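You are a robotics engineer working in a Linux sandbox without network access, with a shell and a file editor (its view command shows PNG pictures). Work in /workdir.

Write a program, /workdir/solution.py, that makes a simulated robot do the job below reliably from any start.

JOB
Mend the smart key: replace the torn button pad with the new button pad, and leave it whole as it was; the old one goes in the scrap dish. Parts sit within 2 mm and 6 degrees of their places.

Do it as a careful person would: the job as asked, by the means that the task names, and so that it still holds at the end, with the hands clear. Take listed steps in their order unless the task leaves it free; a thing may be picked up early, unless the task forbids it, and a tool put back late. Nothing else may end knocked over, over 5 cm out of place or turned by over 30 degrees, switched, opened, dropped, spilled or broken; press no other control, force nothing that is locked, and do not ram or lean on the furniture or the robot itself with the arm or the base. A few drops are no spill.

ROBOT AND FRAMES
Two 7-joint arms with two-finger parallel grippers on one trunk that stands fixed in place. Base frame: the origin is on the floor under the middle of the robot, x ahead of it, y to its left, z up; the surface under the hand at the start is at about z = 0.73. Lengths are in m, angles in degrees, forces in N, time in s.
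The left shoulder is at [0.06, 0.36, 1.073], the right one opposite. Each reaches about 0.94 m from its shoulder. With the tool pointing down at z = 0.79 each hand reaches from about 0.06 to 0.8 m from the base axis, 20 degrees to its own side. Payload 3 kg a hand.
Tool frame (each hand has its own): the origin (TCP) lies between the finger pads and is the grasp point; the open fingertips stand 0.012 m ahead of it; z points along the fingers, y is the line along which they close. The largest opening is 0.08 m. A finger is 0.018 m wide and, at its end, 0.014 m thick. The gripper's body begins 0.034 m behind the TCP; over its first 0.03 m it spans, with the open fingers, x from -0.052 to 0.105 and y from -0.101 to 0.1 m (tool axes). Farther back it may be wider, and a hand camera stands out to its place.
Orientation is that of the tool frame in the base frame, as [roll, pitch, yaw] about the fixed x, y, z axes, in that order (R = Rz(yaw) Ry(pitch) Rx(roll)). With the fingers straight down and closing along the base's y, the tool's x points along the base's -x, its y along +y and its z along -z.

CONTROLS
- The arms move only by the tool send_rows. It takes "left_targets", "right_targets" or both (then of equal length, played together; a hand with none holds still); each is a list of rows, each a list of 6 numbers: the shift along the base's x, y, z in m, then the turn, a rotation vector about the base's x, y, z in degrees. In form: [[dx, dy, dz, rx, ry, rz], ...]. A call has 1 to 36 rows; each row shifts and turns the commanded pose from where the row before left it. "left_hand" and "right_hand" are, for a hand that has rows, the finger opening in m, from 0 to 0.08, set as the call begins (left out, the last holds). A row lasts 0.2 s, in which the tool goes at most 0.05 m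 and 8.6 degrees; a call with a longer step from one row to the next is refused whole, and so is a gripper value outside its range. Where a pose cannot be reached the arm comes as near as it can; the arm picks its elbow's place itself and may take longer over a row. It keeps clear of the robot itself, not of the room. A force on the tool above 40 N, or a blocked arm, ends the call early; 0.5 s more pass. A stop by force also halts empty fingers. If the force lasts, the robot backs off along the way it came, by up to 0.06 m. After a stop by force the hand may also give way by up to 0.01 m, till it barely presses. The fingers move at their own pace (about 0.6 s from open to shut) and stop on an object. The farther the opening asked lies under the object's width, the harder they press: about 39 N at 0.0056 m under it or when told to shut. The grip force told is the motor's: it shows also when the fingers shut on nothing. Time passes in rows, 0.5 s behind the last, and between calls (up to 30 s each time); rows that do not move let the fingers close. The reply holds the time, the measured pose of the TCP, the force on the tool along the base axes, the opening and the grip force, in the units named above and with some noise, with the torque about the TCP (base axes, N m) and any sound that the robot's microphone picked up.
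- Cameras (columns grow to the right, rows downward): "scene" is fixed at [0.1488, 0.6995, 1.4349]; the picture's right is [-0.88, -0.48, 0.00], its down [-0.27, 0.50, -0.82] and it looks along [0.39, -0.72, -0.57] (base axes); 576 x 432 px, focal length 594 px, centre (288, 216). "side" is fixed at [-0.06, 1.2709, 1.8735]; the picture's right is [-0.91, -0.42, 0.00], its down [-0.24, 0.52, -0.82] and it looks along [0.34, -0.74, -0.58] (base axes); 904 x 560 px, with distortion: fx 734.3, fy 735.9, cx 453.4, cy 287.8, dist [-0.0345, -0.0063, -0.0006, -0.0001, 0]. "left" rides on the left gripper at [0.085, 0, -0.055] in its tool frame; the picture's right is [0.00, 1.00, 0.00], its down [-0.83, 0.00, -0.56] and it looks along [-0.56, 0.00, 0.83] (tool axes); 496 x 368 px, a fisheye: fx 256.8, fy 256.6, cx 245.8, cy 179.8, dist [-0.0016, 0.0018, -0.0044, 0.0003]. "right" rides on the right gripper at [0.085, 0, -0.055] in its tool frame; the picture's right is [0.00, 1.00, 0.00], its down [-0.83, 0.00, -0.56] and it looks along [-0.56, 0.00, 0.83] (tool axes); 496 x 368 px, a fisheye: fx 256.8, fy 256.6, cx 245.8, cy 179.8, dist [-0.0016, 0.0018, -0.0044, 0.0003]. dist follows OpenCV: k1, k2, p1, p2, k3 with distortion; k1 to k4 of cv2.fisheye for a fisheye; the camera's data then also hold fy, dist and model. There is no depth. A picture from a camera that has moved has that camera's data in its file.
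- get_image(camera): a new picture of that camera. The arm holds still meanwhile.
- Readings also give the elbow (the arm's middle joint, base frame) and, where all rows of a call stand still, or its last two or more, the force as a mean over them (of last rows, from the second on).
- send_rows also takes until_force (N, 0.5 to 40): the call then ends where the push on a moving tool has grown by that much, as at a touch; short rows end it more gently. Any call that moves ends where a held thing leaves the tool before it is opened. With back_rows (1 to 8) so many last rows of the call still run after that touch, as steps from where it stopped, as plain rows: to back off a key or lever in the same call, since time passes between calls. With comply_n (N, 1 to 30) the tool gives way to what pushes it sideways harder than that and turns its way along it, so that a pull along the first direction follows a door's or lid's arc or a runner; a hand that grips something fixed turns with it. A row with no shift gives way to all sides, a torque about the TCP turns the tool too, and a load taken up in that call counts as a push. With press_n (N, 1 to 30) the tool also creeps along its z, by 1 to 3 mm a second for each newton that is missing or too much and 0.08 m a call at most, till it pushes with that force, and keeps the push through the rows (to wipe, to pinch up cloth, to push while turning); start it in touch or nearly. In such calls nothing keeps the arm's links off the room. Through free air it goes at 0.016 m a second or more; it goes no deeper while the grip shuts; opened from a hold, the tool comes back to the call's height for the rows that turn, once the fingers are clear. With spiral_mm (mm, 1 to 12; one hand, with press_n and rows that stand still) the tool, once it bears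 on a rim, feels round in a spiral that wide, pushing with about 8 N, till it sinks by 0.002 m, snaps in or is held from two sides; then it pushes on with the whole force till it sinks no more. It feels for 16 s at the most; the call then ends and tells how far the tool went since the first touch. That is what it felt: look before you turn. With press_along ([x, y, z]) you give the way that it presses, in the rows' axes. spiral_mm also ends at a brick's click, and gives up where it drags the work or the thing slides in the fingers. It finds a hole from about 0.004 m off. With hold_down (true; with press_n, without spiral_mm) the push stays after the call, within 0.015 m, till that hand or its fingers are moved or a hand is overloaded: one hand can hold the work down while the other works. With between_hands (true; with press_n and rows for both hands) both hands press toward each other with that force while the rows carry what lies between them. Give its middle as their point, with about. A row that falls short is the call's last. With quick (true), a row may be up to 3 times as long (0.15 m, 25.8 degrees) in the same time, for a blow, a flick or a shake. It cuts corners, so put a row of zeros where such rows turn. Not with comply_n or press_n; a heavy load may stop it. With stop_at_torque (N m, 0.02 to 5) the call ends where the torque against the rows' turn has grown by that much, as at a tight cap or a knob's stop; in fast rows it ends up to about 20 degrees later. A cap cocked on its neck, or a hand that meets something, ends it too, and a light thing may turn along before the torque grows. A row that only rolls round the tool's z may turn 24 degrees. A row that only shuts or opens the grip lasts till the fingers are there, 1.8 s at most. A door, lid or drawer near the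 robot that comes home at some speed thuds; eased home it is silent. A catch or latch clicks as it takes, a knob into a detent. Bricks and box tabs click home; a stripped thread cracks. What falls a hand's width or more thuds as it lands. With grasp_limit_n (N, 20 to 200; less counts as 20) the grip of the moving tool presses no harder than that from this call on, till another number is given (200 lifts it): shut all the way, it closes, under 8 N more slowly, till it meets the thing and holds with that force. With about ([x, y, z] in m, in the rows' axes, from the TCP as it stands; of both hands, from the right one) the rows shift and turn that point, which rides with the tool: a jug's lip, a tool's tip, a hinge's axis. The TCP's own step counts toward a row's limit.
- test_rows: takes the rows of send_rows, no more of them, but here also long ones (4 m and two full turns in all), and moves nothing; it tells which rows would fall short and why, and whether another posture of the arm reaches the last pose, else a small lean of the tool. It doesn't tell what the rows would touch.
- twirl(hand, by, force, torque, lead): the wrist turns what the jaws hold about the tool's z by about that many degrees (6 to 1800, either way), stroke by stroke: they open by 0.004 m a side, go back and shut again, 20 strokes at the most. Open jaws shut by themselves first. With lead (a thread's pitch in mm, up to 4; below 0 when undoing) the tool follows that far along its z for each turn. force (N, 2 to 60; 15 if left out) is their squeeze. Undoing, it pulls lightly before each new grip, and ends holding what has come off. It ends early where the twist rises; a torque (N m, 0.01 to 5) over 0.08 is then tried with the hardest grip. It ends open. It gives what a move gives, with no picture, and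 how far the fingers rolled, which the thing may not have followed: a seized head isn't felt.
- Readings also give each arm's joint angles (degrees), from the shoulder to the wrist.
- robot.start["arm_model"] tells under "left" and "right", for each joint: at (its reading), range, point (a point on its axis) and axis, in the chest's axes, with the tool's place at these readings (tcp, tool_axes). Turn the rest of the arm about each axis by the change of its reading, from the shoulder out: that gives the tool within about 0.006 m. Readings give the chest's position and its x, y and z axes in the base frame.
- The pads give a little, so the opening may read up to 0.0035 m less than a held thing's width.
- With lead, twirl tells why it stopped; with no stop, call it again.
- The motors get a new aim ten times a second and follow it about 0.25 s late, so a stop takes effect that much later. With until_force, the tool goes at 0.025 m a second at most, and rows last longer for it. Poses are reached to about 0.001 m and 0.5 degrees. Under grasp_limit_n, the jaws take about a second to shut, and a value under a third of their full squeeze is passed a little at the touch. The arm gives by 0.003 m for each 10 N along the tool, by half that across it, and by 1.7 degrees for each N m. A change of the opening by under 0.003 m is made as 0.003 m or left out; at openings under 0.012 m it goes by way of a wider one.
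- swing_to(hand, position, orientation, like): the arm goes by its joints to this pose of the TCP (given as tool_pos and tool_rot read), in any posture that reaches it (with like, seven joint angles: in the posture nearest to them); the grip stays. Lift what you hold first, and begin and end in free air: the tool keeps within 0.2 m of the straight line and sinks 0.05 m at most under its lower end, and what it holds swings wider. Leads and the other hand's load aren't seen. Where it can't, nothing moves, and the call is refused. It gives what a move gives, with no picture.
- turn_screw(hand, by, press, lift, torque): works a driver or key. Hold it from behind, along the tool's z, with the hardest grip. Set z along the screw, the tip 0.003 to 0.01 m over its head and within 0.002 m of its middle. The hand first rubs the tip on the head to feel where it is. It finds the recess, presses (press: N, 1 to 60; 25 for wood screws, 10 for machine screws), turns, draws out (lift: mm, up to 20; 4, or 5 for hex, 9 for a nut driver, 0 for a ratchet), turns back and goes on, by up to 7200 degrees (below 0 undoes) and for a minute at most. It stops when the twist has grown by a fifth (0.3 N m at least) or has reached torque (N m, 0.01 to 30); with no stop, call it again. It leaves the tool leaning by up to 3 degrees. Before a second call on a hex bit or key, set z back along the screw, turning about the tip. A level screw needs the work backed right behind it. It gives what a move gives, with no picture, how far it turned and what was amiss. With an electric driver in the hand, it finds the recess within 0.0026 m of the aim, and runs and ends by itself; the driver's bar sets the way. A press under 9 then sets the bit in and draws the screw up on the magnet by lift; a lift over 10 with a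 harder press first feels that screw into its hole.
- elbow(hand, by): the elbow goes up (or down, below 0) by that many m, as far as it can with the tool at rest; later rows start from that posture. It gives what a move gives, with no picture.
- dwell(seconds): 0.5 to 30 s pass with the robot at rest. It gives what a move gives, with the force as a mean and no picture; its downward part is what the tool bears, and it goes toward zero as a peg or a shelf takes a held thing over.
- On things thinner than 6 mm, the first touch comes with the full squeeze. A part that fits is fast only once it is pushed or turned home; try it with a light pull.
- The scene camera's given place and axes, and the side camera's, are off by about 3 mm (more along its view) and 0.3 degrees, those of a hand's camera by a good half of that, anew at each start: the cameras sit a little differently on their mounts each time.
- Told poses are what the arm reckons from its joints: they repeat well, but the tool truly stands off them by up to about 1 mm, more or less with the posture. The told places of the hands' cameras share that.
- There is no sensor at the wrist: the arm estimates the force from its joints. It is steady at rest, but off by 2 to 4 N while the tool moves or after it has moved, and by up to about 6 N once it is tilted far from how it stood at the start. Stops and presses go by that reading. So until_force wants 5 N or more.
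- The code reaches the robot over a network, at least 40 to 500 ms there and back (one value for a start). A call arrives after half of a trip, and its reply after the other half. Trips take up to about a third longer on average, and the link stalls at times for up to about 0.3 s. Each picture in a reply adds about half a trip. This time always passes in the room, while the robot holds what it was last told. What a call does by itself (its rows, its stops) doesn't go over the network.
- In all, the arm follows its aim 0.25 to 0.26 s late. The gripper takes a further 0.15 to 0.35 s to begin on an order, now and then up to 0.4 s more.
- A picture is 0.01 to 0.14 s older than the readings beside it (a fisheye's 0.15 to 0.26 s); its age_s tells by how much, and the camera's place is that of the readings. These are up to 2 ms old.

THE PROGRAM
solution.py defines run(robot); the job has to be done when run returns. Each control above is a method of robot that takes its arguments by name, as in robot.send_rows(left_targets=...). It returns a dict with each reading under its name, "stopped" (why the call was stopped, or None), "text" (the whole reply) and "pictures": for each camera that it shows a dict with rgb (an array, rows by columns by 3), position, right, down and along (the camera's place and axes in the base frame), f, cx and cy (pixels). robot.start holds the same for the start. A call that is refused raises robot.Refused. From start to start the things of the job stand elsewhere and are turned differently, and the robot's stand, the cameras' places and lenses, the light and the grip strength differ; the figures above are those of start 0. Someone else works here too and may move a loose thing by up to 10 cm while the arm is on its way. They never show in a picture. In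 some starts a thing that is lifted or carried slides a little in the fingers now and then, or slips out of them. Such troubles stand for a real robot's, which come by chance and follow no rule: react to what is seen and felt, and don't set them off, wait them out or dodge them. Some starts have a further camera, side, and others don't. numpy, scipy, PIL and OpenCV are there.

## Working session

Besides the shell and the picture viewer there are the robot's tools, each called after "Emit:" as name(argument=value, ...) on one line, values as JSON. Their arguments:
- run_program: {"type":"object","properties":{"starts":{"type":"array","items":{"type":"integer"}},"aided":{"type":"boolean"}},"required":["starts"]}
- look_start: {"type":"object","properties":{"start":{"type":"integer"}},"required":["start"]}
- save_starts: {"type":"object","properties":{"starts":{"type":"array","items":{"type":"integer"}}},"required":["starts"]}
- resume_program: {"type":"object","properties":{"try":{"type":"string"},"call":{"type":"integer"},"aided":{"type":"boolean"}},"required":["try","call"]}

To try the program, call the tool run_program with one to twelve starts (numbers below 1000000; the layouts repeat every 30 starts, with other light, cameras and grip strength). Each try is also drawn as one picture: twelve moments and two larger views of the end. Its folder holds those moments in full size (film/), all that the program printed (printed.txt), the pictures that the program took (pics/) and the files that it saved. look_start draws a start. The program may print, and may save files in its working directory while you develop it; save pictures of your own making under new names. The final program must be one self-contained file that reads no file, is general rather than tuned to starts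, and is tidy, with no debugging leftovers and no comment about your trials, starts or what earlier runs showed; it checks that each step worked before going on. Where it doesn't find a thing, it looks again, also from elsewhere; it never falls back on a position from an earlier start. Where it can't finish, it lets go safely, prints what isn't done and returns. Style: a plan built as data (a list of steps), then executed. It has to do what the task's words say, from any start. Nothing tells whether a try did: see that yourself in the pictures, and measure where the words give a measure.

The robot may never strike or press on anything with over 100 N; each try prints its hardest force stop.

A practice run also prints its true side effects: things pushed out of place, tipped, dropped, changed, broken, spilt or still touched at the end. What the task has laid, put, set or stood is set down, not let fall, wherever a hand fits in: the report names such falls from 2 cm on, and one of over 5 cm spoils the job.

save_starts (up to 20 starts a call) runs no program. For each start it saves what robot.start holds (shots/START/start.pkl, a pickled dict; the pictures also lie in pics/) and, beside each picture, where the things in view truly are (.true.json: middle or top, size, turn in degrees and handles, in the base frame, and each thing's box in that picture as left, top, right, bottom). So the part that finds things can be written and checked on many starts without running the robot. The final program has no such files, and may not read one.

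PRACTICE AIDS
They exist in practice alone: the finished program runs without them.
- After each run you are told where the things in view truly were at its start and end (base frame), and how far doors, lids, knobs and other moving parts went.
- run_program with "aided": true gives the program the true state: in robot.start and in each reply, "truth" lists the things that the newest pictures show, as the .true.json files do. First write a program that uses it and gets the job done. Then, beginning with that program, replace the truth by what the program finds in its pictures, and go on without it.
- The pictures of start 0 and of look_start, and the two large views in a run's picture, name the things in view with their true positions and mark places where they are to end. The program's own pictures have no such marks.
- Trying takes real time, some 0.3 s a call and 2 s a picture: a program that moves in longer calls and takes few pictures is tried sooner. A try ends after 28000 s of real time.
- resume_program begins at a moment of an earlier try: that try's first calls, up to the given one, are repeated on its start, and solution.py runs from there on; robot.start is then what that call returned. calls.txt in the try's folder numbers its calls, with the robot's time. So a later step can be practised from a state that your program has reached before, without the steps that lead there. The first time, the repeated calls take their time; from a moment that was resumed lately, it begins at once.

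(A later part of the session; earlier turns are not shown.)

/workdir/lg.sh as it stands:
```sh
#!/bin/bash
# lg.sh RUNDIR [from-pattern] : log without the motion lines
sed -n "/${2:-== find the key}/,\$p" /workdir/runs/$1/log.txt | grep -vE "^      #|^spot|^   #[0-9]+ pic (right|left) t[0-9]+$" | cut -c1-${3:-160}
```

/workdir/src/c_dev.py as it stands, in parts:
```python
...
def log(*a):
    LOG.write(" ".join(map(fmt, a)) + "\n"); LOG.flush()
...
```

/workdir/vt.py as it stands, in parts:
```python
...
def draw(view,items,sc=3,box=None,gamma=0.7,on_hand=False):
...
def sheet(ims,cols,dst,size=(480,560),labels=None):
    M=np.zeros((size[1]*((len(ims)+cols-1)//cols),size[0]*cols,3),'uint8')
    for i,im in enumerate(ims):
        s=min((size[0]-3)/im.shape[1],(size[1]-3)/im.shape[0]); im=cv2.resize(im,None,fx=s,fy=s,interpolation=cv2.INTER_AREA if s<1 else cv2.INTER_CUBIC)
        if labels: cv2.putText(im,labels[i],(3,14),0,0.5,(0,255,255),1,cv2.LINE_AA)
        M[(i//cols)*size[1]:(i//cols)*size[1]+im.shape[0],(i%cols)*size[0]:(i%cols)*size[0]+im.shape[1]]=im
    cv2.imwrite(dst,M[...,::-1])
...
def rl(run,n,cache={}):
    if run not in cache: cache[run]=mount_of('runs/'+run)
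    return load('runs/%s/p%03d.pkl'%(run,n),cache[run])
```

Emit:
run_program(starts=[21,22,23,24,25,26,27,28,29], aided=true)

```text
start 21: the program ran to its end; ended at 377 s after 236 calls; force stops 0; side effects: none; picture: runs/028_start21/film.png
truly, at the start (base frame, m): new button pad middle [0.402, 0.036, 0.747], turned -88.0 degrees; smart key cover middle [0.515, -0.01, 0.763], turned -90.0 degrees; scrap top [0.602, 0.014, 0.734], turned 107.0 degrees; polishing cloth middle [0.557, 0.353, 0.755], its own corners [[0.514, 0.328, 0.748], [0.568, 0.255, 0.733], [0.61, 0.351, 0.733], [0.494, 0.466, 0.733]], 22% lying open; smart key leaflet middle [0.858, 0.184, 0.863], turned -88.0 degrees; smart key shell middle [0.515, -0.003, 0.757], turned -90.0 degrees; scrap dish middle [0.602, 0.014, 0.74], turned 107.0 degrees; pad rest middle [0.402, 0.036, 0.738], turned -88.0 degrees; open plastic bag middle [0.85, -0.195, 0.789]
truly, at the end (base frame, m): new button pad middle [0.516, -0.01, 0.755], turned -90.0 degrees; smart key cover middle [0.515, -0.011, 0.763], turned -90.0 degrees; torn button pad middle [0.603, 0.015, 0.737], turned -162.0 degrees; scrap top [0.603, 0.015, 0.734], turned 107.0 degrees; smart key shell middle [0.515, -0.004, 0.757], turned -90.0 degrees; scrap dish middle [0.603, 0.015, 0.74], turned 107.0 degrees; pad rest middle [0.401, 0.036, 0.738], turned -88.0 degrees; care kit case middle [0.5, 0.645, 0.744], turned -90.0 degrees; polishing cloth middle [0.557, 0.353, 0.755], its own corners [[0.514, 0.328, 0.748], [0.568, 0.255, 0.733], [0.61, 0.351, 0.733], [0.494, 0.466, 0.733]], 22% lying open; smart key leaflet middle [0.858, 0.184, 0.863], turned -88.0 degrees; open plastic bag middle [0.85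, -0.195, 0.789]
The key is mended.

start 22: the program ran to its end; ended at 343 s after 238 calls; force stops 0; side effects: none; picture: runs/028_start22/film.png
truly, at the start (base frame, m): new button pad middle [0.323, -0.102, 0.747], turned -114.0 degrees; smart key cover middle [0.465, -0.06, 0.763], turned -90.0 degrees; scrap top [0.597, -0.081, 0.734], turned -109.0 degrees; smart key leaflet middle [0.793, 0.077, 0.863], turned -90.0 degrees; polishing cloth middle [0.507, 0.303, 0.755], its own corners [[0.464, 0.278, 0.748], [0.518, 0.205, 0.733], [0.56, 0.302, 0.733], [0.444, 0.416, 0.733]], 22% lying open; smart key shell middle [0.465, -0.053, 0.757], turned -90.0 degrees; scrap dish middle [0.597, -0.081, 0.74], turned -109.0 degrees; pad rest middle [0.323, -0.102, 0.738], turned -114.0 degrees
truly, at the end (base frame, m): new button pad middle [0.464, -0.059, 0.755], turned -90.0 degrees; smart key cover middle [0.464, -0.06, 0.763], turned -90.0 degrees; torn button pad middle [0.597, -0.081, 0.737], turned 161.0 degrees; scrap top [0.597, -0.08, 0.734], turned -109.0 degrees; smart key shell middle [0.464, -0.053, 0.757], turned -90.0 degrees; scrap dish middle [0.597, -0.08, 0.74], turned -109.0 degrees; pad rest middle [0.323, -0.102, 0.738], turned -114.0 degrees; care kit case middle [0.45, 0.595, 0.744], turned -90.0 degrees; smart key leaflet middle [0.793, 0.077, 0.863], turned -90.0 degrees; polishing cloth middle [0.507, 0.303, 0.755], its own corners [[0.464, 0.278, 0.748], [0.518, 0.205, 0.733], [0.56, 0.302, 0.733], [0.444, 0.416, 0.733]], 22% lying open; open plastic bag middle [0.8, -0.245, 0.789]
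The key is mended.

start 23: the program ran to its end; ended at 412 s after 245 calls; force stops 0; side effects: none; picture: runs/028_start23/film.png
truly, at the start (base frame, m): new button pad middle [0.433, -0.01, 0.747], turned -61.0 degrees; smart key cover middle [0.515, -0.01, 0.763], turned -90.0 degrees; scrap top [0.654, -0.003, 0.734], turned -105.0 degrees; polishing cloth middle [0.557, 0.353, 0.755], its own corners [[0.514, 0.328, 0.748], [0.568, 0.255, 0.733], [0.61, 0.351, 0.733], [0.494, 0.466, 0.733]], 22% lying open; open plastic bag middle [0.85, -0.195, 0.789]; smart key shell middle [0.515, -0.003, 0.757], turned -90.0 degrees; scrap dish middle [0.654, -0.003, 0.74], turned -105.0 degrees; small plastic bag middle [0.858, -0.302, 0.744]; pad rest middle [0.433, -0.01, 0.738], turned -61.0 degrees; small plastic bag middle [0.863, -0.385, 0.744]
truly, at the end (base frame, m): new button pad middle [0.515, -0.011, 0.755], turned -89.0 degrees; smart key cover middle [0.515, -0.011, 0.763], turned -89.0 degrees; torn button pad middle [0.655, -0.002, 0.737], turned 165.0 degrees; scrap top [0.655, -0.003, 0.734], turned -105.0 degrees; smart key shell middle [0.515, -0.004, 0.757], turned -89.0 degrees; pad rest middle [0.433, -0.01, 0.738], turned -60.0 degrees; scrap dish middle [0.655, -0.003, 0.74], turned -105.0 degrees; care kit case middle [0.5, 0.645, 0.744], turned -90.0 degrees; polishing cloth middle [0.557, 0.353, 0.755], its own corners [[0.514, 0.328, 0.748], [0.568, 0.255, 0.733], [0.61, 0.351, 0.733], [0.494, 0.466, 0.733]], 22% lying open; smart key leaflet middle [0.861, 0.123, 0.863], turned -89.0 degrees; open plastic bag middle [0.85, -0.195, 0.789]
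The key is mended.

start 24: the program ran to its end; ended at 598 s after 360 calls; force stops 0; side effects: none; picture: runs/028_start24/film.png
truly, at the start (base frame, m): new button pad middle [0.503, -0.146, 0.747], turned -88.0 degrees; smart key cover middle [0.565, -0.11, 0.763], turned -90.0 degrees; scrap top [0.66, -0.11, 0.734], turned -115.0 degrees; smart key shell middle [0.565, -0.103, 0.757], turned -90.0 degrees; polishing cloth middle [0.607, 0.253, 0.755], its own corners [[0.564, 0.228, 0.748], [0.618, 0.155, 0.733], [0.66, 0.252, 0.733], [0.544, 0.366, 0.733]], 22% lying open; pad rest middle [0.503, -0.146, 0.738], turned -88.0 degrees; scrap dish middle [0.66, -0.11, 0.74], turned -115.0 degrees
truly, at the end (base frame, m): new button pad middle [0.564, -0.111, 0.755], turned -89.0 degrees; smart key cover middle [0.564, -0.11, 0.763], turned -90.0 degrees; torn button pad middle [0.66, -0.11, 0.737], turned 155.0 degrees; scrap top [0.66, -0.109, 0.734], turned -115.0 degrees; smart key shell middle [0.564, -0.104, 0.757], turned -90.0 degrees; scrap dish middle [0.66, -0.109, 0.74], turned -115.0 degrees; pad rest middle [0.504, -0.146, 0.738], turned -88.0 degrees; care kit case middle [0.55, 0.545, 0.744], turned -90.0 degrees; polishing cloth middle [0.607, 0.253, 0.755], its own corners [[0.564, 0.228, 0.748], [0.618, 0.155, 0.733], [0.66, 0.252, 0.733], [0.544, 0.366, 0.733]], 22% lying open; smart key leaflet middle [0.91, 0.039, 0.863], turned -89.0 degrees; open plastic bag middle [0.9, -0.295, 0.789]
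seat the new pad: the new pad is not in its seat
The key is mended.

start 25: the program ran to its end; ended at 525 s after 299 calls; force stops 0; side effects: none; picture: runs/028_start25/film.png
truly, at the start (base frame, m): new button pad middle [0.42, -0.011, 0.747], turned -87.0 degrees; smart key cover middle [0.515, 0.04, 0.763], turned -90.0 degrees; scrap top [0.64, 0.031, 0.734], turned -85.0 degrees; pad rest middle [0.42, -0.011, 0.738], turned -87.0 degrees; smart key shell middle [0.515, 0.047, 0.757], turned -90.0 degrees; polishing cloth middle [0.557, 0.403, 0.755], its own corners [[0.514, 0.378, 0.748], [0.568, 0.305, 0.733], [0.61, 0.402, 0.733], [0.494, 0.516, 0.733]], 22% lying open; scrap dish middle [0.64, 0.031, 0.74], turned -85.0 degrees; open plastic bag middle [0.85, -0.145, 0.789]; smart key leaflet middle [0.847, 0.185, 0.863], turned -91.0 degrees
truly, at the end (base frame, m): new button pad middle [0.515, 0.04, 0.755], turned -90.0 degrees; smart key cover middle [0.515, 0.04, 0.763], turned -89.0 degrees; torn button pad middle [0.64, 0.031, 0.737], turned -175.0 degrees; scrap top [0.641, 0.032, 0.734], turned -85.0 degrees; smart key shell middle [0.515, 0.047, 0.757], turned -89.0 degrees; scrap dish middle [0.641, 0.032, 0.74], turned -85.0 degrees; pad rest middle [0.419, -0.011, 0.738], turned -87.0 degrees; polishing cloth middle [0.557, 0.403, 0.755], its own corners [[0.514, 0.378, 0.748], [0.568, 0.305, 0.733], [0.61, 0.402, 0.733], [0.494, 0.516, 0.733]], 22% lying open; care kit case middle [0.5, 0.695, 0.744], turned -90.0 degrees; smart key leaflet middle [0.847, 0.185, 0.863], turned -91.0 degrees; open plastic bag middle [0.85, -0.145, 0.789]
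put the torn pad in the scrap dish: stopped in row 13 (right hand): the held thing left the tool; the commanded pose is now the measured one
The key is mended.

start 26: the program ran to its end; ended at 570 s after 343 calls; force stops 0; side effects: none; picture: runs/028_start26/film.png
truly, at the start (base frame, m): new button pad middle [0.497, -0.007, 0.747], turned -78.0 degrees; smart key cover middle [0.565, -0.01, 0.763], turned -90.0 degrees; scrap top [0.652, -0.001, 0.734], turned -71.0 degrees; polishing cloth middle [0.607, 0.353, 0.755], its own corners [[0.564, 0.328, 0.748], [0.618, 0.255, 0.733], [0.66, 0.351, 0.733], [0.544, 0.466, 0.733]], 22% lying open; smart key shell middle [0.565, -0.003, 0.757], turned -90.0 degrees; open plastic bag middle [0.9, -0.195, 0.789]; scrap dish middle [0.652, -0.001, 0.74], turned -71.0 degrees; pad rest middle [0.497, -0.007, 0.738], turned -78.0 degrees; small plastic bag middle [0.908, -0.302, 0.744]; small plastic bag middle [0.913, -0.385, 0.744]
truly, at the end (base frame, m): new button pad middle [0.565, -0.009, 0.755], turned -91.0 degrees; smart key circuit board middle [0.53, 0.054, 0.74], turned -112.0 degrees; cell carrier middle [0.471, 0.14, 0.734], turned -90.0 degrees; large coin cell middle [0.471, 0.126, 0.737], turned -90.0 degrees; smart key cover middle [0.407, 0.142, 0.74], turned -90.0 degrees; torn button pad middle [0.653, -0.002, 0.737], turned -161.0 degrees; scrap top [0.653, -0.001, 0.734], turned -71.0 degrees; smart key shell middle [0.565, -0.003, 0.757], turned -91.0 degrees; pad rest middle [0.497, -0.007, 0.738], turned -78.0 degrees; scrap dish middle [0.653, -0.001, 0.74], turned -71.0 degrees; care kit case middle [0.55, 0.645, 0.744], turned -90.0 degrees; polishing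 cloth middle [0.607, 0.353, 0.755], its own corners [[0.564, 0.328, 0.748], [0.618, 0.255, 0.733], [0.66, 0.351, 0.733], [0.544, 0.466, 0.733]], 22% lying open; smart key leaflet middle [0.895, 0.155, 0.863], turned -91.0 degrees
seat the board and the carrier: the fingers do not get down beside the board
seat the board and the carrier: the fingers do not get down beside the board
seat the board and the carrier: the fingers do not get down beside the board
seat the board and the carrier: the fingers do not get down beside the board
seat the board and the carrier: the fingers do not get down beside the board
seat the board and the carrier: the fingers do not get down beside the board
Not done: seat the board and the carrier; seat the cover; press the cover home; take the hand away

start 27: the program ran to its end; ended at 493 s after 251 calls; force stops 0; side effects: none; picture: runs/028_start27/film.png
truly, at the start (base frame, m): new button pad middle [0.409, 0.028, 0.747], turned -92.0 degrees; smart key cover middle [0.465, 0.04, 0.763], turned -90.0 degrees; scrap top [0.584, 0.057, 0.734], turned -148.0 degrees; polishing cloth middle [0.507, 0.403, 0.755], its own corners [[0.464, 0.378, 0.748], [0.518, 0.305, 0.733], [0.56, 0.401, 0.733], [0.444, 0.516, 0.733]], 22% lying open; smart key shell middle [0.465, 0.047, 0.757], turned -90.0 degrees; pad rest middle [0.409, 0.028, 0.738], turned -92.0 degrees; open plastic bag middle [0.8, -0.145, 0.789]; scrap dish middle [0.584, 0.057, 0.74], turned -148.0 degrees; smart key leaflet middle [0.797, 0.215, 0.863], turned -90.0 degrees; small plastic bag middle [0.808, -0.252, 0.744]; small plastic bag middle [0.813, -0.335, 0.744]
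truly, at the end (base frame, m): new button pad middle [0.465, 0.04, 0.755], turned -90.0 degrees; smart key cover middle [0.465, 0.04, 0.763], turned -90.0 degrees; torn button pad middle [0.584, 0.057, 0.737], turned -148.0 degrees; scrap top [0.584, 0.057, 0.734], turned -148.0 degrees; smart key shell middle [0.465, 0.046, 0.757], turned -90.0 degrees; pad rest middle [0.409, 0.028, 0.738], turned -92.0 degrees; scrap dish middle [0.584, 0.057, 0.74], turned -148.0 degrees; polishing cloth middle [0.507, 0.403, 0.755], its own corners [[0.464, 0.378, 0.748], [0.518, 0.305, 0.733], [0.56, 0.401, 0.733], [0.444, 0.516, 0.733]], 22% lying open; care kit case middle [0.45, 0.695, 0.744], turned -90.0 degrees; smart key leaflet middle [0.797, 0.215, 0.863], turned -90.0 degrees; open plastic bag middle [0.8, -0.145, 0.789]
The key is mended.

start 28: the program ran to its end; ended at 439 s after 246 calls; force stops 0; side effects: none; picture: runs/028_start28/film.png
truly, at the start (base frame, m): new button pad middle [0.451, 0.016, 0.747], turned -78.0 degrees; smart key cover middle [0.565, 0.04, 0.763], turned -90.0 degrees; scrap top [0.667, 0.019, 0.734], turned -82.0 degrees; smart key shell middle [0.565, 0.047, 0.757], turned -90.0 degrees; polishing cloth middle [0.607, 0.403, 0.755], its own corners [[0.564, 0.378, 0.748], [0.618, 0.305, 0.733], [0.66, 0.401, 0.733], [0.544, 0.516, 0.733]], 22% lying open; scrap dish middle [0.667, 0.019, 0.74], turned -82.0 degrees; open plastic bag middle [0.9, -0.145, 0.789]; pad rest middle [0.451, 0.016, 0.738], turned -78.0 degrees; smart key leaflet middle [0.892, 0.149, 0.863], turned -93.0 degrees; small plastic bag middle [0.908, -0.252, 0.744]; small plastic bag middle [0.913, -0.335, 0.744]
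truly, at the end (base frame, m): new button pad middle [0.565, 0.039, 0.755], turned -90.0 degrees; smart key cover middle [0.565, 0.04, 0.763], turned -91.0 degrees; torn button pad middle [0.668, 0.019, 0.737], turned -172.0 degrees; scrap top [0.668, 0.02, 0.734], turned -82.0 degrees; smart key shell middle [0.565, 0.046, 0.757], turned -90.0 degrees; scrap dish middle [0.668, 0.02, 0.74], turned -82.0 degrees; pad rest middle [0.451, 0.016, 0.738], turned -78.0 degrees; care kit case middle [0.55, 0.695, 0.744], turned -90.0 degrees; smart key leaflet middle [0.892, 0.149, 0.863], turned -93.0 degrees; polishing cloth middle [0.607, 0.403, 0.755], its own corners [[0.564, 0.378, 0.748], [0.618, 0.305, 0.733], [0.66, 0.401, 0.733], [0.544, 0.516, 0.733]], 22% lying open; open plastic bag middle [0.9, -0.145, 0.789]
The key is mended.

start 29: the program ran to its end; ended at 378 s after 231 calls; force stops 0; side effects: none; picture: runs/028_start29/film.png
truly, at the start (base frame, m): new button pad middle [0.356, 0.057, 0.747], turned -83.0 degrees; smart key cover middle [0.515, 0.04, 0.763], turned -90.0 degrees; scrap top [0.593, 0.021, 0.734], turned -92.0 degrees; polishing cloth middle [0.557, 0.403, 0.755], its own corners [[0.514, 0.378, 0.748], [0.568, 0.305, 0.733], [0.61, 0.401, 0.733], [0.494, 0.516, 0.733]], 22% lying open; smart key shell middle [0.515, 0.047, 0.757], turned -90.0 degrees; smart key leaflet middle [0.844, 0.186, 0.863], turned -93.0 degrees; scrap dish middle [0.593, 0.021, 0.74], turned -92.0 degrees; open plastic bag middle [0.85, -0.145, 0.789]; pad rest middle [0.356, 0.057, 0.738], turned -83.0 degrees; small plastic bag middle [0.858, -0.252, 0.744]; small plastic bag middle [0.863, -0.335, 0.744]; yellow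 screwdriver middle [0.845, -0.458, 0.75], turned 92.0 degrees; blue screwdriver middle [0.886, -0.455, 0.749], turned 98.0 degrees
truly, at the end (base frame, m): new button pad middle [0.515, 0.039, 0.755], turned -90.0 degrees; smart key cover middle [0.515, 0.039, 0.763], turned -90.0 degrees; torn button pad middle [0.593, 0.022, 0.737], turned 178.0 degrees; scrap top [0.594, 0.021, 0.734], turned -92.0 degrees; smart key shell middle [0.515, 0.046, 0.757], turned -90.0 degrees; scrap dish middle [0.594, 0.021, 0.74], turned -92.0 degrees; pad rest middle [0.356, 0.057, 0.738], turned -83.0 degrees; polishing cloth middle [0.557, 0.403, 0.755], its own corners [[0.514, 0.378, 0.748], [0.568, 0.305, 0.733], [0.61, 0.401, 0.733], [0.494, 0.516, 0.733]], 22% lying open; care kit case middle [0.5, 0.695, 0.744], turned -90.0 degrees; smart key leaflet middle [0.844, 0.186, 0.863], turned -93.0 degrees; open plastic bag middle [0.85, -0.145, 0.789]
The key is mended.
```

```bash
cd /workdir; ./lg.sh 028_start26 "== lay the board" 200 | head -90
```

```text
== lay the board and the carrier with its cell on the mat
   #61 pic right t119 circuit board[564, -11, 761, -90, 0] cell carrier[564, -11, 763, -90, 0] large coin cell[564, -25, 765, -90, 0]
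close carrier [563.8, -11.0, 762.4, 90.2, -0.0, -0.0]@0.98
under 0.49 0.02 0
close carrier [564.0, -11.0, 762.2, 90.2, -0.1, -0.2]@0.99
bite stack 5.71 1.50 [0.15, 0.06]
set down stack [471.8, 140.1, 737.1, 90.0, -0.0, 0.0] [471.2, 140.0, 735.4, 89.9, 0.0, 0.0]
   #85 pic right t163 circuit board[530, 54, 740, -112, 14] cell carrier[471, 140, 734, -90, 0] large coin cell[471, 126, 737, -90, 0]
close carrier [470.9, 139.6, 734.1, 89.9, -0.1, 0.1]@0.97
close carrier [470.9, 139.5, 734.0, 89.9, -0.2, -0.1]@0.99
under 0.37 0.32 0
   #94 pic right t173 torn pad[564, -11, 755, -90, 0]
close board [0.0, 0.0, 0.0, 0.0, 0.0, 0.0]@0.00
search board [530.6, 54.0, 737.4, 68.7, -5.0, 1.9]@0.89 [[531.5, 56.1, 732.1, 68.7, 0.0, 0.0]@0.83 [528.9, 52.8, 744.1, 69.9, 0.0, 0.0]@0.69]
close board [530.0, 53.7, 738.9, 68.2, -12.8, 3.7]@0.87
== put the torn pad in the scrap dish
close scrap dish [652.0, -2.6, 749.9, 109.1, -0.2, 0.0]@0.92
close torn pad [564.1, -11.0, 758.9, 89.9, 0.1, 0.4]@0.99
in dish [20.8, 85.8, 9.4, -19.2, 0.4, 0.5]
close torn pad [564.1, -10.9, 758.8, 89.9, 0.1, 0.1]@0.99
bite torn pad 3.27 2.00 [-0.02, 0.62]
   #126 pic right t231 torn pad[652, -2, 767, -161, 0]
dish [651.9, -1.6, 750.6, 109.2, -0.1, 0.0]@0.76
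hold torn pad firm [-0.21, -0.02, -0.1, -0.01, 0.21, -0.05] 0.95 loose [0.13, -0.03, -0.42, -0.12, 0.09, -0.05] 0.95
set down torn pad [652.0, -2.5, 740.6, 19.2, 0.2, 0.0] [652.0, -2.6, 740.4, 19.1, 0.0, 0.0]
   #137 pic right t247 torn pad[653, -2, 737, -161, 0]
close torn pad [652.4, -2.5, 740.5, 18.6, -0.2, 0.3]@0.99
in dish [-0.0, -0.4, -9.4, -90.5, -0.2, 0.5]
== see that the shell is empty
shell empty shell [564.1, -10.7, 761.7, 90.0, 0.0, -0.0]@0.89
== seat the new pad
close new pad [496.0, -6.9, 749.7, 103.1, 0.1, 0.4]@0.96
bite new pad 3.89 2.00 [-0.42, -0.03]
   #158 pic right t283 new pad[564, -10, 764, -90, 1]
hold new pad firm [-0.11, -0.0, 0.13, -0.02, -0.09, -0.03] 0.95 loose [-0.7, 0.02, 0.62, -0.13, 0.21, -0.05] 0.98
insert new pad [-0.38, -0.29, 0.0, -0.06, 0.06, 0.05]
   #170 pic right t300 new pad[565, -11, 755, -90, 0]
shell shell [564.5, -10.7, 761.6, 90.0, 0.0, 0.1]@0.77
seated new pad [564.5, -10.8, 758.6, 90.0, -0.0, 0.3]@0.99 [-0.1, -0.45, 0.17, -0.04, 0.26, -0.08]
== seat the board and the carrier
close carrier [470.8, 139.5, 734.1, 89.8, -0.0, 0.1]@0.98
under 0.37 0.32 0
shell shell [564.1, -10.8, 761.5, 90.0, 0.0, 0.1]@0.79
seated board [0.0, 0.0, 0.0, 0.0, 0.0, 0.0]@0.00 [11.1, 564.09, -759.91, -0.0, -0.0, -90.03]
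close board [529.9, 53.6, 739.0, 68.2, -14.3, 4.1]@0.88
bite board -22.55 5.03 [0.79, -0.03]
bite board -0.11 5.03 [-0.28, 0.28]
bite board -20.80 5.03 [0.76, -0.04]
!! the fingers do not get down beside the board
   #202 pic right t348 new pad[565, -9, 755, -91, 0]
close carrier [470.9, 139.5, 734.2, 89.8, -0.0, 0.1]@0.99
under 0.37 0.32 0
shell shell [564.3, -9.2, 761.6, 89.4, -0.0, 0.0]@0.86
seated board [0.0, 0.0, 0.0, 0.0, 0.0, 0.0]@0.00 [3.37, 564.4, -760.01, 0.0, 0.0, -89.41]
close board [529.9, 53.9, 739.3, 68.1, -14.6, 4.2]@0.86
bite board -22.28 5.10 [0.86, -0.5]
bite board 0.11 5.10 [1.09, -0.88]
bite board -20.46 5.10 [-0.36, 0.58]
!! the fingers do not get down beside the board
close carrier [470.9, 139.6, 734.2, 89.8, 0.1, -0.0]@0.93
under 0.37 0.32 0
shell shell [564.7, -9.6, 761.7, 89.3, 0.0, 0.0]@0.81
seated board [0.0, 0.0, 0.0, 0.0, 0.0, 0.0]@0.00 [2.64, 564.75, -760.06, 0.0, 0.0, -89.29]
close board [529.8, 53.9, 739.4, 68.2, -14.7, 4.2]@0.89
bite board -22.28 5.12 [-0.52, 0.83]
bite board 0.53 5.12 [-0.17, 0.64]
bite board -20.50 5.12 [1.44, -0.38]
!! the fingers do not get down beside the board
close carrier [471.0, 139.6, 734.2, 89.9, -0.0, -0.1]@0.99
under 0.37 0.32 0
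shell shell [565.0, -9.4, 761.6, 88.9, -0.0, 0.0]@0.83
seated board [0.0, 0.0, 0.0, 0.0, 0.0, 0.0]@0.00 [-1.27, 565.07, -760.04, 0.0, 0.0, -88.91]
close board [530.0, 53.8, 739.0, 68.1, -14.7, 4.2]@0.87
bite board -22.39 5.12 [-0.64, 0.48]
bite board -0.18 5.12 [0.27, -0.1]
bite board -20.70 5.12 [0.46, 0.45]
!! the fingers do not get down beside the board
close carrier [470.9, 139.6, 734.0, 89.8, -0.2, -0.0]@0.99
under 0.36 0.33 0
shell shell [565.3, -9.3, 761.7, 88.9, 0.0, 0.0]@0.81
seated board [0.0, 0.0, 0.0, 0.0, 0.0, 0.0]@0.00 [-1.87, 565.36, -760.08, 0.0, 0.0, -88.87]
close board [530.0, 53.9, 739.3, 68.1, -14.7, 4.1]@0.89
bite board -22.18 5.14 [0.13, 0.69]
bite board -0.04 5.14 [0.25, 0.11]
bite board -20.42 5.14 [0.41, 0.18]
!! the fingers do not get down beside the board
close carrier [470.8, 139.5, 734.2, 89.9, -0.1, 0.0]@0.98
under 0.37 0.32 0
shell shell [565.0, -9.6, 761.4, 89.1, 0.0, 0.1]@0.82
seated board [0.0, 0.0, 0.0, 0.0, 0.0, 0.0]@0.00 [0.2, 565.03, -759.81, 0.0, 0.0, -89.05]
```

```bash
cd /workdir && ./lg.sh 028_start24 "== seat the new pad" 200 | head -60; ls runs/028_start26 | tail -20
```

```text
== seat the new pad
close new pad [503.5, -144.7, 750.2, 92.3, -0.4, 0.6]@0.96
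bite new pad 3.71 2.00 [0.59, -0.33]
   #152 pic right t279 new pad[564, -110, 763, -90, 1]
hold new pad firm [-0.32, -0.02, 0.18, 0.01, -0.46, -0.03] 0.78 loose [-1.41, 0.06, 1.04, 0.33, -0.29, -0.1] 0.89
insert new pad [0.01, 0.15, 0.45, 0.4, -0.04, 0.39]
   #162 pic right t294 new pad[564, -110, 755, -90, 0]
shell shell [564.8, -109.4, 761.5, 90.6, -0.0, 0.0]@0.90
seated new pad [564.5, -109.5, 759.7, 90.3, -0.0, 0.5]@0.98 [-0.11, 0.32, 1.51, -0.04, 0.46, -0.31]
!! the new pad is not in its seat
close new pad [564.5, -109.7, 759.7, 90.3, 0.2, 0.6]@0.99
bite new pad 3.97 2.00 [-0.01, 0.39]
   #178 pic right t324 new pad[564, -110, 762, -90, 1]
hold new pad firm [-0.59, 0.04, 0.07, -0.01, -0.32, 0.06] 0.95 loose [-0.61, 0.06, 0.11, -0.06, -0.48, 0.1] 0.93
insert new pad [-0.04, -0.14, 1.37, 0.23, -0.06, -0.07]
   #183 pic right t331 new pad[565, -109, 757, -90, 0]
hold new pad firm [0.28, 0.01, 0.04, -0.04, -0.02, 0.06] 0.93 loose [0.25, 0.02, 0.07, -0.27, -0.02, 0.05] 0.93
insert new pad [0.34, 0.0, 1.51, -0.21, -0.09, -0.01]
hold new pad firm [-0.04, 0.0, 0.03, -0.02, -0.0, -0.02] 0.92 loose [-0.18, 0.01, 0.16, -0.12, 0.09, -0.03] 0.92
insert new pad [0.6, -0.2, 2.64, -0.23, -0.09, -0.13]
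hold new pad firm [-0.07, -0.0, 0.06, -0.02, -0.08, 0.02] 0.93 loose [-0.28, 0.01, 0.24, -0.12, 0.03, 0.04] 0.93
insert new pad [-0.51, 0.17, 1.51, 0.15, 0.13, -0.11]
hold new pad firm [-0.02, 0.0, 0.04, -0.02, -0.04, -0.03] 0.94 loose [-0.17, -0.01, 0.17, -0.13, 0.03, -0.11] 0.96
insert new pad [-0.11, 0.91, 1.24, -0.17, -0.01, 0.26]
hold new pad firm [0.04, -0.01, 0.01, -0.01, 0.07, 0.02] 0.95 loose [0.07, -0.01, -0.03, -0.1, 0.08, 0.0] 0.95
insert new pad [-0.51, -0.76, 3.15, 0.02, 0.15, 0.08]
   #223 pic right t382 new pad[566, -110, 759, -90, 0]
hold new pad firm [-0.09, 0.02, 0.07, -0.02, -0.16, 0.03] 0.94 loose [-0.15, 0.03, 0.13, -0.15, -0.19, 0.03] 0.93
insert new pad [2.06, 0.16, 3.61, 0.19, -0.3, 0.11]
   #231 pic right t392 new pad[565, -107, 759, -89, 0]
hold new pad firm [0.06, 0.0, 0.03, -0.03, 0.08, -0.03] 0.93 loose [-0.17, 0.01, 0.23, -0.16, 0.26, -0.02] 0.93
insert new pad [-1.75, -0.32, 3.95, -0.04, 0.17, 0.08]
   #236 pic right t398 new pad[565, -111, 760, -89, 0]
hold new pad firm [-0.03, 0.01, 0.04, -0.03, -0.01, -0.05] 0.93 loose [-0.17, 0.02, 0.16, -0.18, 0.07, -0.05] 0.93
insert new pad [0.63, 0.95, 2.69, -0.17, 0.16, 0.12]
   #244 pic right t408 new pad[563, -108, 759, -89, 0]
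hold new pad firm [-0.03, 0.0, 0.06, -0.02, -0.06, 0.07] 0.96 loose [-0.13, 0.01, 0.16, -0.13, -0.03, 0.1] 0.93
insert new pad [-1.15, -0.69, 1.25, 0.01, -0.3, -0.3]
   #252 pic right t419 new pad[566, -110, 757, -90, 0]
hold new pad firm [0.22, -0.03, 0.03, -0.02, 0.1, 0.01] 0.95 loose [0.13, -0.01, 0.11, -0.12, 0.23, 0.03] 0.96
insert new pad [0.7, -1.62, 2.38, 0.1, 0.2, -0.39]
hold new pad firm [-0.16, 0.0, 0.09, -0.02, -0.28, -0.03] 0.94 loose [-0.3, 0.02, 0.23, -0.08, -0.35, 0.01] 0.93
insert new pad [-1.53, 1.08, 1.16, -0.02, -0.08, 0.08]
   #269 pic right t442 new pad[564, -111, 755, -90, 0]
shell shell [564.6, -109.6, 761.5, 90.3, -0.0, 0.0]@0.90
seated new pad [564.1, -110.4, 759.6, 90.4, 0.1, 0.4]@0.99 [-0.85, 0.51, 1.43, 0.08, 0.4, 0.1]
== seat the board and the carrier
close carrier [478.5, 40.8, 736.6, 89.9, 0.0, 0.0]@0.99
under 0.42 0.01 0
close carrier [478.4, 40.8, 736.6, 89.9, -0.0, 0.1]@0.97
bite stack 4.52 1.50 [-0.5, -0.04]
   #290 pic right t483 circuit board[564, -111, 771, -90, 0] cell carrier[564, -110, 773, -90, 0] large coin cell[564, -124, 775, -90, 0]
hold stack firm [-0.12, 0.07, 0.0, 0.05, -0.29, -0.22] 0.93 loose [-0.02, 0.06, -0.09, 0.19, -0.42, -0.23] 0.93
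insert stack [1.16, -0.37, 1.26, -0.08, 0.14, -0.14]
   #296 pic right t491 circuit board[564, -110, 763, -90, 0] cell carrier[564, -110, 765, -90, 0] large coin cell[564, -124, 767, -90, 0]
hold stack firm [-0.1, -0.05, 0.06, 0.05, -0.15, -0.07] 0.90 loose [0.1, -0.06, -0.11, 0.25, -0.35, -0.09] 0.91
insert stack [0.56, -0.52, 1.22, -0.03, -0.01, 0.28]
hold stack firm [0.03, 0.02, 0.02, 0.03, -0.0, 0.09] 0.95 loose [0.19, 0.02, -0.12, 0.11, -0.13, 0.08] 0.95
insert stack [1.49, -0.09, 1.15, 0.09, -0.02, -0.13]
   #313 pic right t516 new pad[565, -109, 755, -89, 0] circuit board[565, -109, 761, -90, 0] cell carrier[565, -109, 763, -90, 0] large coin cell[565, -123, 765, -90, 0]
p234.pkl
p237.pkl
p241.pkl
p258.pkl
p262.pkl
p265.pkl
p269.pkl
p287.pkl
p291.pkl
p294.pkl
p298.pkl
p316.pkl
p320.pkl
p323.pkl
p327.pkl
p342.pkl
p343.pkl
pics
printed.txt
solution.py
```

```bash
cd /workdir && cat > /tmp/v.py <<'EOF'
exec(open('/workdir/vt.py').read())
ims=[]
for n in (94,):
    v=rl('028_start26',n); ims.append(draw(v,[],sc=2))
import glob
for f in sorted(glob.glob('runs/028_start26/p1[789]*.pkl'))[1:]:
    v=rl('028_start26',int(f[-7:-4])); ims.append(draw(v,[],sc=2)); print(f)
sheet(ims[:1]+ims[-1:],2,'/tmp/s.png',size=(900,680))
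EOF
python3 /tmp/v.py
python3 - <<'EOF'
import glob,re,json
for d in sorted(glob.glob('/workdir/runs/02[3-8]_start*')):
    L=open(d+'/log.txt').read()
    def z(p,i=0):
        m=re.findall(p+r' (\[[^\]]*\])@',L)
        try: return json.loads(m[i])[2]
        except: return float('nan')
    def ins(n): return [round(json.loads(x)[2],1) for x in re.findall('insert '+n+r' (\[[^\]]*\])',L)][:5]
    print(d[-12:], 'key',z('close key',1),'stack',z('close carrier'),'old',z('close torn pad'),z('close torn pad',1),'esh',z('shell empty shell'),'rest',z('close new pad'),'new',z('seated new pad'),'stk',z('seated stack'),ins('new pad'),ins('stack'),ins('cover'))
EOF
```

```text
runs/028_start26/p174.pkl
runs/028_start26/p178.pkl
runs/028_start26/p181.pkl
runs/028_start26/p185.pkl
s/023_start0 key nan stack 762.5 old nan nan esh nan rest nan new nan stk nan [] [] []
s/024_start0 key nan stack 762.6 old 758.7 759.2 esh 761.9 rest 749.9 new 759.0 stk 763.2 [-0.2] [] []
s/025_start0 key nan stack 762.5 old 758.7 759.0 esh 761.9 rest 749.7 new 758.8 stk nan [-0.3] [] [0.6]
s/025_start9 key nan stack 763.3 old 760.1 760.0 esh 762.5 rest 749.4 new 759.7 stk nan [0.7] [] [0.8]
/026_start11 key nan stack nan old nan nan esh nan rest nan new nan stk nan [] [] []
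/026_start12 key nan stack 761.1 old 757.7 757.7 esh nan rest nan new nan stk nan [] [] []
/026_start13 key 769.9 stack nan old nan nan esh nan rest nan new nan stk nan [] [] []
/026_start14 key nan stack 762.3 old 760.6 760.6 esh nan rest nan new nan stk nan [] [] []
/027_start11 key 770.1 stack 762.3 old 758.2 757.4 esh 761.4 rest 749.9 new 758.4 stk nan [0.3] [3.2, 1.6, 1.4, 1.6, 1.5] [5.3, 0.5, -0.7, -0.4]
/027_start12 key 768.8 stack 761.3 old 757.7 757.6 esh 760.6 rest 748.7 new 757.7 stk 761.2 [-0.1] [0.2] [1.0]
/027_start13 key 770.5 stack 762.6 old 759.3 759.1 esh 762.0 rest 750.0 new 758.9 stk 762.5 [-0.0] [-0.3] [0.8]
/027_start14 key 770.4 stack 762.4 old 758.4 758.2 esh 761.7 rest 749.9 new 758.4 stk 762.5 [-0.1] [0.1] [0.5]
/027_start15 key 770.8 stack 762.5 old 758.4 758.6 esh 761.9 rest 749.7 new 758.9 stk nan [-0.4] [] [0.9]
/027_start16 key 770.1 stack 762.2 old 758.2 758.3 esh 761.4 rest 749.7 new 758.0 stk 761.8 [0.4] [-0.6] [0.9]
/027_start17 key 769.8 stack 761.6 old 758.3 758.2 esh 761.5 rest 749.1 new 758.1 stk 761.8 [-0.8] [-0.8] [0.9]
/027_start18 key 770.9 stack 762.8 old 759.1 758.9 esh 762.3 rest 750.1 new 758.8 stk nan [0.1] [] [0.2]
/027_start19 key 770.1 stack 762.0 old 758.5 758.4 esh 761.4 rest 749.6 new 758.1 stk 762.0 [0.2] [0.6] [1.0]
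/027_start20 key 770.6 stack 762.9 old 759.2 759.2 esh 762.0 rest 750.2 new 758.9 stk 762.8 [0.3] [0.2] [0.7]
/028_start21 key 770.7 stack 762.5 old 758.8 758.9 esh 761.9 rest 750.1 new 758.6 stk 762.3 [-0.0] [0.2] [1.3]
/028_start22 key 770.2 stack 762.5 old 759.0 759.1 esh 761.5 rest 750.2 new 758.7 stk 762.6 [0.4] [0.6] [0.8]
/028_start23 key 770.8 stack 762.5 old 759.2 759.3 esh 762.1 rest 750.0 new 759.1 stk 763.0 [-0.1] [-0.3] [0.6]
/028_start24 key 770.1 stack 763.1 old 760.0 760.0 esh 761.6 rest 750.2 new 759.7 stk 763.0 [0.5, 1.4, 1.5, 2.6, 1.5] [1.3, 1.2, 1.1] [1.4]
/028_start25 key 770.5 stack 762.7 old 759.1 759.3 esh 761.8 rest 749.9 new 759.0 stk 762.8 [0.2] [0.3] [1.1]
/028_start26 key 770.4 stack 762.4 old 758.9 758.8 esh 761.7 rest 749.7 new 758.6 stk nan [0.0] [] []
/028_start27 key 770.7 stack 763.0 old 759.3 759.4 esh 761.8 rest 750.5 new 759.2 stk 763.0 [1.9, 0.8] [0.5] [1.1]
/028_start28 key 770.4 stack 762.8 old 759.1 759.2 esh 761.9 rest 750.0 new 758.7 stk 762.6 [0.4] [0.5] [0.8]
/028_start29 key 770.7 stack 762.8 old 759.0 758.9 esh 762.2 rest 750.0 new 758.9 stk 762.9 [-0.1] [0.1] [0.7]
```

View /tmp/s.png

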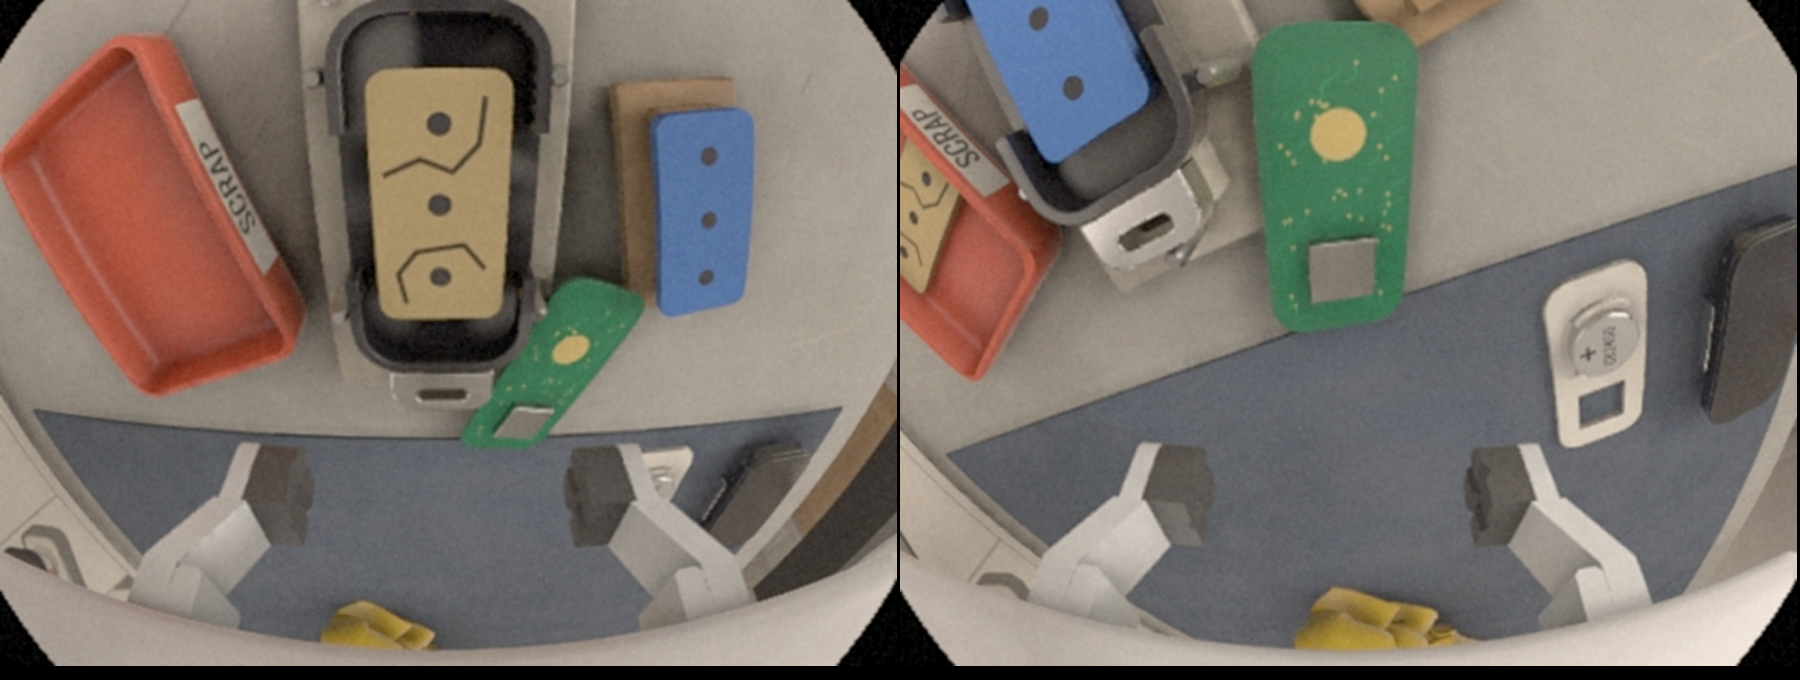

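```bash
cd /workdir && for r in 027_start15 027_start18 028_start26 028_start25; do echo "#### $r"; sed -n '/== lay the board/,/== put the torn/p' runs/$r/log.txt | sed -n '/^bite/,$p' | head -22 | cut -c1-230; done
```

```text
#### 027_start15
bite stack 6.80 3.10 [0.25, 0.33]
      #71 r n8 [565.2, -60.6, 768.1] F [-0.40 -0.70 1.10] g 34.6/25  
      #72 r n4 [565.0, -60.8, 782.2] F [-1.60 -1.80 -0.30] g 34.6/24  
      #73 r n13 [472.2, 91.3, 782.0] F [-0.90 -0.10 0.00] g 34.6/25  
      #74 r n3 [472.3, 92.3, 763.5] F [0.60 1.40 1.90] g 34.6/24  
      #75 r n6 [473.9, 91.9, 747.0] F [-0.70 1.00 0.30] g 34.6/25  
      #76 r n14 [473.5, 91.8, 744.5] F [-1.00 0.10 0.80] g 34.6/25 TOUCH 
set down stack [473.5, 91.5, 738.7, 89.9, -0.1, -0.1] [472.9, 91.6, 735.8, 90.1, 0.0, 0.0]
      #77 r n5 [473.5, 91.8, 744.5] F [-1.00 0.10 0.60] g 39.4/0  
      #78 r n6 [473.1, 91.2, 795.8] F [0.80 0.30 -0.30] g 39.4/0  
      #79 r n3 [473.2, 142.2, 795.5] F [-0.40 0.30 0.30] g 60.5/0  
      #80 r n2 [474.2, 141.0, 787.6] F [0.00 -0.30 0.50] g 60.5/0  
   #81 pic right t132 circuit board[473, 92, 735, -90, 0] cell carrier[473, 92, 736, -90, 0] large coin cell[474, 78, 739, -90, 0]
close carrier [474.0, 91.9, 736.2, 90.1, -0.2, -0.1]@1.00
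      #82 r n2 [474.1, 141.2, 795.0] F [0.00 1.70 0.10] g 60.5/0  
      #83 r n2 [474.2, 142.1, 794.9] F [0.10 0.10 0.00] g 60.5/0  
      #84 r n2 [473.8, 141.8, 787.6] F [-2.00 1.20 0.00] g 60.5/0  
   #85 pic right t135
close carrier [473.7, 91.8, 736.1, 90.1, -0.2, 0.0]@1.00
under 0.63 -0.01 0
      #86 r n8 [473.4, 141.5, 1019.6] F [1.00 -0.60 0.10] g 60.5/0  
      #87 r n14 [400.9, -40.3, 1019.6] F [-1.20 0.30 0.30] g 80.0/0  
#### 027_start18
bite stack 6.18 3.10 [-0.08, 0.12]
      #69 r n8 [565.3, -60.3, 769.2] F [-1.50 0.50 2.90] g 34.1/26  
      #70 r n4 [565.5, -60.5, 782.2] F [-0.70 0.80 1.30] g 34.1/26  
      #71 r n13 [470.1, 91.0, 781.5] F [-0.40 0.10 1.40] g 34.1/26  
      #72 r n3 [471.6, 90.1, 764.8] F [-0.60 0.10 2.30] g 34.1/26  
      #73 r n6 [471.3, 90.6, 747.0] F [-0.70 0.70 2.50] g 34.1/26  
      #74 r n13 [471.3, 90.6, 745.1] F [-2.20 -1.30 1.30] g 34.1/26 TOUCH 
set down stack [471.2, 90.5, 738.7, 89.9, 0.2, 0.4] [471.2, 90.4, 735.9, 89.9, 0.0, 0.0]
      #75 r n5 [471.3, 90.6, 745.1] F [-2.20 -1.00 0.90] g 39.4/0  
      #76 r n6 [471.1, 90.7, 795.1] F [-3.40 -0.20 3.10] g 39.2/0  
      #77 r n3 [471.1, 140.1, 794.9] F [-2.10 -0.60 1.20] g 60.3/0  
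      #78 r n2 [471.4, 140.8, 788.3] F [-0.80 -0.20 1.80] g 60.3/0  
   #79 pic right t148 circuit board[471, 90, 735, -90, 0] cell carrier[471, 90, 736, -90, 0] large coin cell[471, 76, 739, -90, 0]
close carrier [470.8, 90.7, 736.2, 89.8, -0.0, -0.3]@0.99
      #80 r n2 [471.1, 140.6, 795.3] F [0.90 0.10 0.70] g 60.3/0  
      #81 r n2 [471.3, 140.6, 795.4] F [0.40 -0.70 0.70] g 60.3/0  
      #82 r n2 [471.1, 141.6, 786.9] F [0.40 -0.40 1.30] g 60.3/0  
   #83 pic right t152
close carrier [471.1, 90.5, 736.2, 89.8, 0.0, -0.2]@0.99
under 0.56 0.02 0
== put the torn pad in the scrap dish
#### 028_start26
bite stack 5.71 1.50 [0.15, 0.06]
      #74 r n8 [564.1, -11.0, 769.0] F [0.60 -0.30 -0.30] g 34.3/31  
      #75 r n4 [563.9, -10.7, 781.6] F [0.50 -1.20 1.40] g 34.3/31  
      #76 r n13 [470.9, 140.3, 781.2] F [1.60 -1.90 -0.50] g 34.0/31  
      #77 r n3 [472.0, 140.3, 764.6] F [-0.10 -2.00 1.50] g 34.0/31  
      #78 r n6 [471.6, 139.6, 746.8] F [1.90 -0.70 -0.10] g 34.0/31  
      #79 r n13 [471.8, 140.1, 743.9] F [1.80 -1.60 0.30] g 34.0/31 TOUCH 
set down stack [471.8, 140.1, 737.1, 90.0, -0.0, 0.0] [471.2, 140.0, 735.4, 89.9, 0.0, 0.0]
      #80 r n5 [470.9, 139.8, 744.1] F [2.10 -1.70 -0.30] g 38.8/0  
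      #81 r n6 [470.7, 139.7, 795.1] F [1.60 -0.90 0.60] g 38.8/0  
      #82 r n3 [472.7, 190.1, 795.0] F [0.70 -0.50 1.60] g 59.8/0  
      #83 r n2 [471.4, 189.8, 787.0] F [0.30 -3.10 0.30] g 59.8/0  
      #84 r n1 [471.4, 189.8, 787.0] F [0.30 -3.00 0.40] g 59.8/0  
   #85 pic right t163 circuit board[530, 54, 740, -112, 14] cell carrier[471, 140, 734, -90, 0] large coin cell[471, 126, 737, -90, 0]
close carrier [470.9, 139.6, 734.1, 89.9, -0.1, 0.1]@0.97
      #86 r n2 [471.3, 189.4, 794.5] F [0.90 -0.80 -0.60] g 59.8/0  
      #87 r n2 [470.7, 190.4, 795.3] F [0.20 -2.10 0.70] g 59.8/0  
      #88 r n2 [471.6, 188.9, 786.6] F [0.20 -0.50 0.20] g 59.8/0  
      #89 r n1 [471.5, 188.9, 786.6] F [0.20 -0.40 0.30] g 59.8/0  
   #90 pic right t168
close carrier [470.9, 139.5, 734.0, 89.9, -0.2, -0.1]@0.99
under 0.37 0.32 0
#### 028_start25
bite stack 7.14 1.50 [-0.09, -0.23]
      #74 r n8 [514.7, 39.0, 768.4] F [0.40 0.40 -0.10] g 34.4/29  
      #75 r n4 [515.0, 39.1, 781.4] F [0.70 0.50 -0.80] g 34.4/29  
      #76 r n13 [427.2, 192.4, 781.2] F [1.00 -0.50 0.70] g 34.4/29  
      #77 r n3 [427.5, 190.8, 763.4] F [0.20 1.20 0.50] g 34.4/28  
      #78 r n6 [427.2, 192.0, 745.9] F [1.00 -0.50 0.20] g 34.4/29  
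      #79 r n13 [427.7, 192.1, 744.4] F [-0.30 0.00 0.50] g 34.4/29 TOUCH 
set down stack [427.7, 192.4, 738.7, 89.8, -0.0, -0.1] [427.3, 192.1, 735.5, 89.9, 0.0, 0.0]
      #80 r n5 [427.6, 192.2, 744.5] F [-0.80 0.00 0.70] g 39.4/0  
      #81 r n6 [427.1, 192.5, 795.0] F [-0.60 0.20 0.50] g 39.4/0  
      #82 r n3 [427.5, 242.2, 794.9] F [0.30 0.30 -0.30] g 60.5/0  
      #83 r n2 [428.8, 242.4, 786.9] F [0.80 0.30 1.40] g 60.5/0  
      #84 r n1 [428.6, 242.3, 786.9] F [0.80 0.40 1.40] g 60.5/0  
   #85 pic right t162 circuit board[427, 192, 735, -90, 0] cell carrier[427, 192, 736, -90, 0] large coin cell[427, 178, 739, -90, 0]
close carrier [427.3, 192.1, 736.3, 89.9, -0.1, 0.1]@0.99
      #86 r n2 [428.6, 242.6, 795.0] F [0.30 0.30 0.20] g 60.5/0  
      #87 r n2 [427.5, 242.3, 795.0] F [-0.30 0.20 0.70] g 60.5/0  
      #88 r n2 [427.4, 242.0, 787.3] F [0.90 0.20 0.20] g 60.5/0  
      #89 r n1 [427.4, 242.0, 787.4] F [0.80 0.10 0.30] g 60.5/0  
   #90 pic right t167
close carrier [427.3, 192.4, 736.3, 89.8, 0.0, 0.0]@0.99
under 0.52 -0.01 0
```

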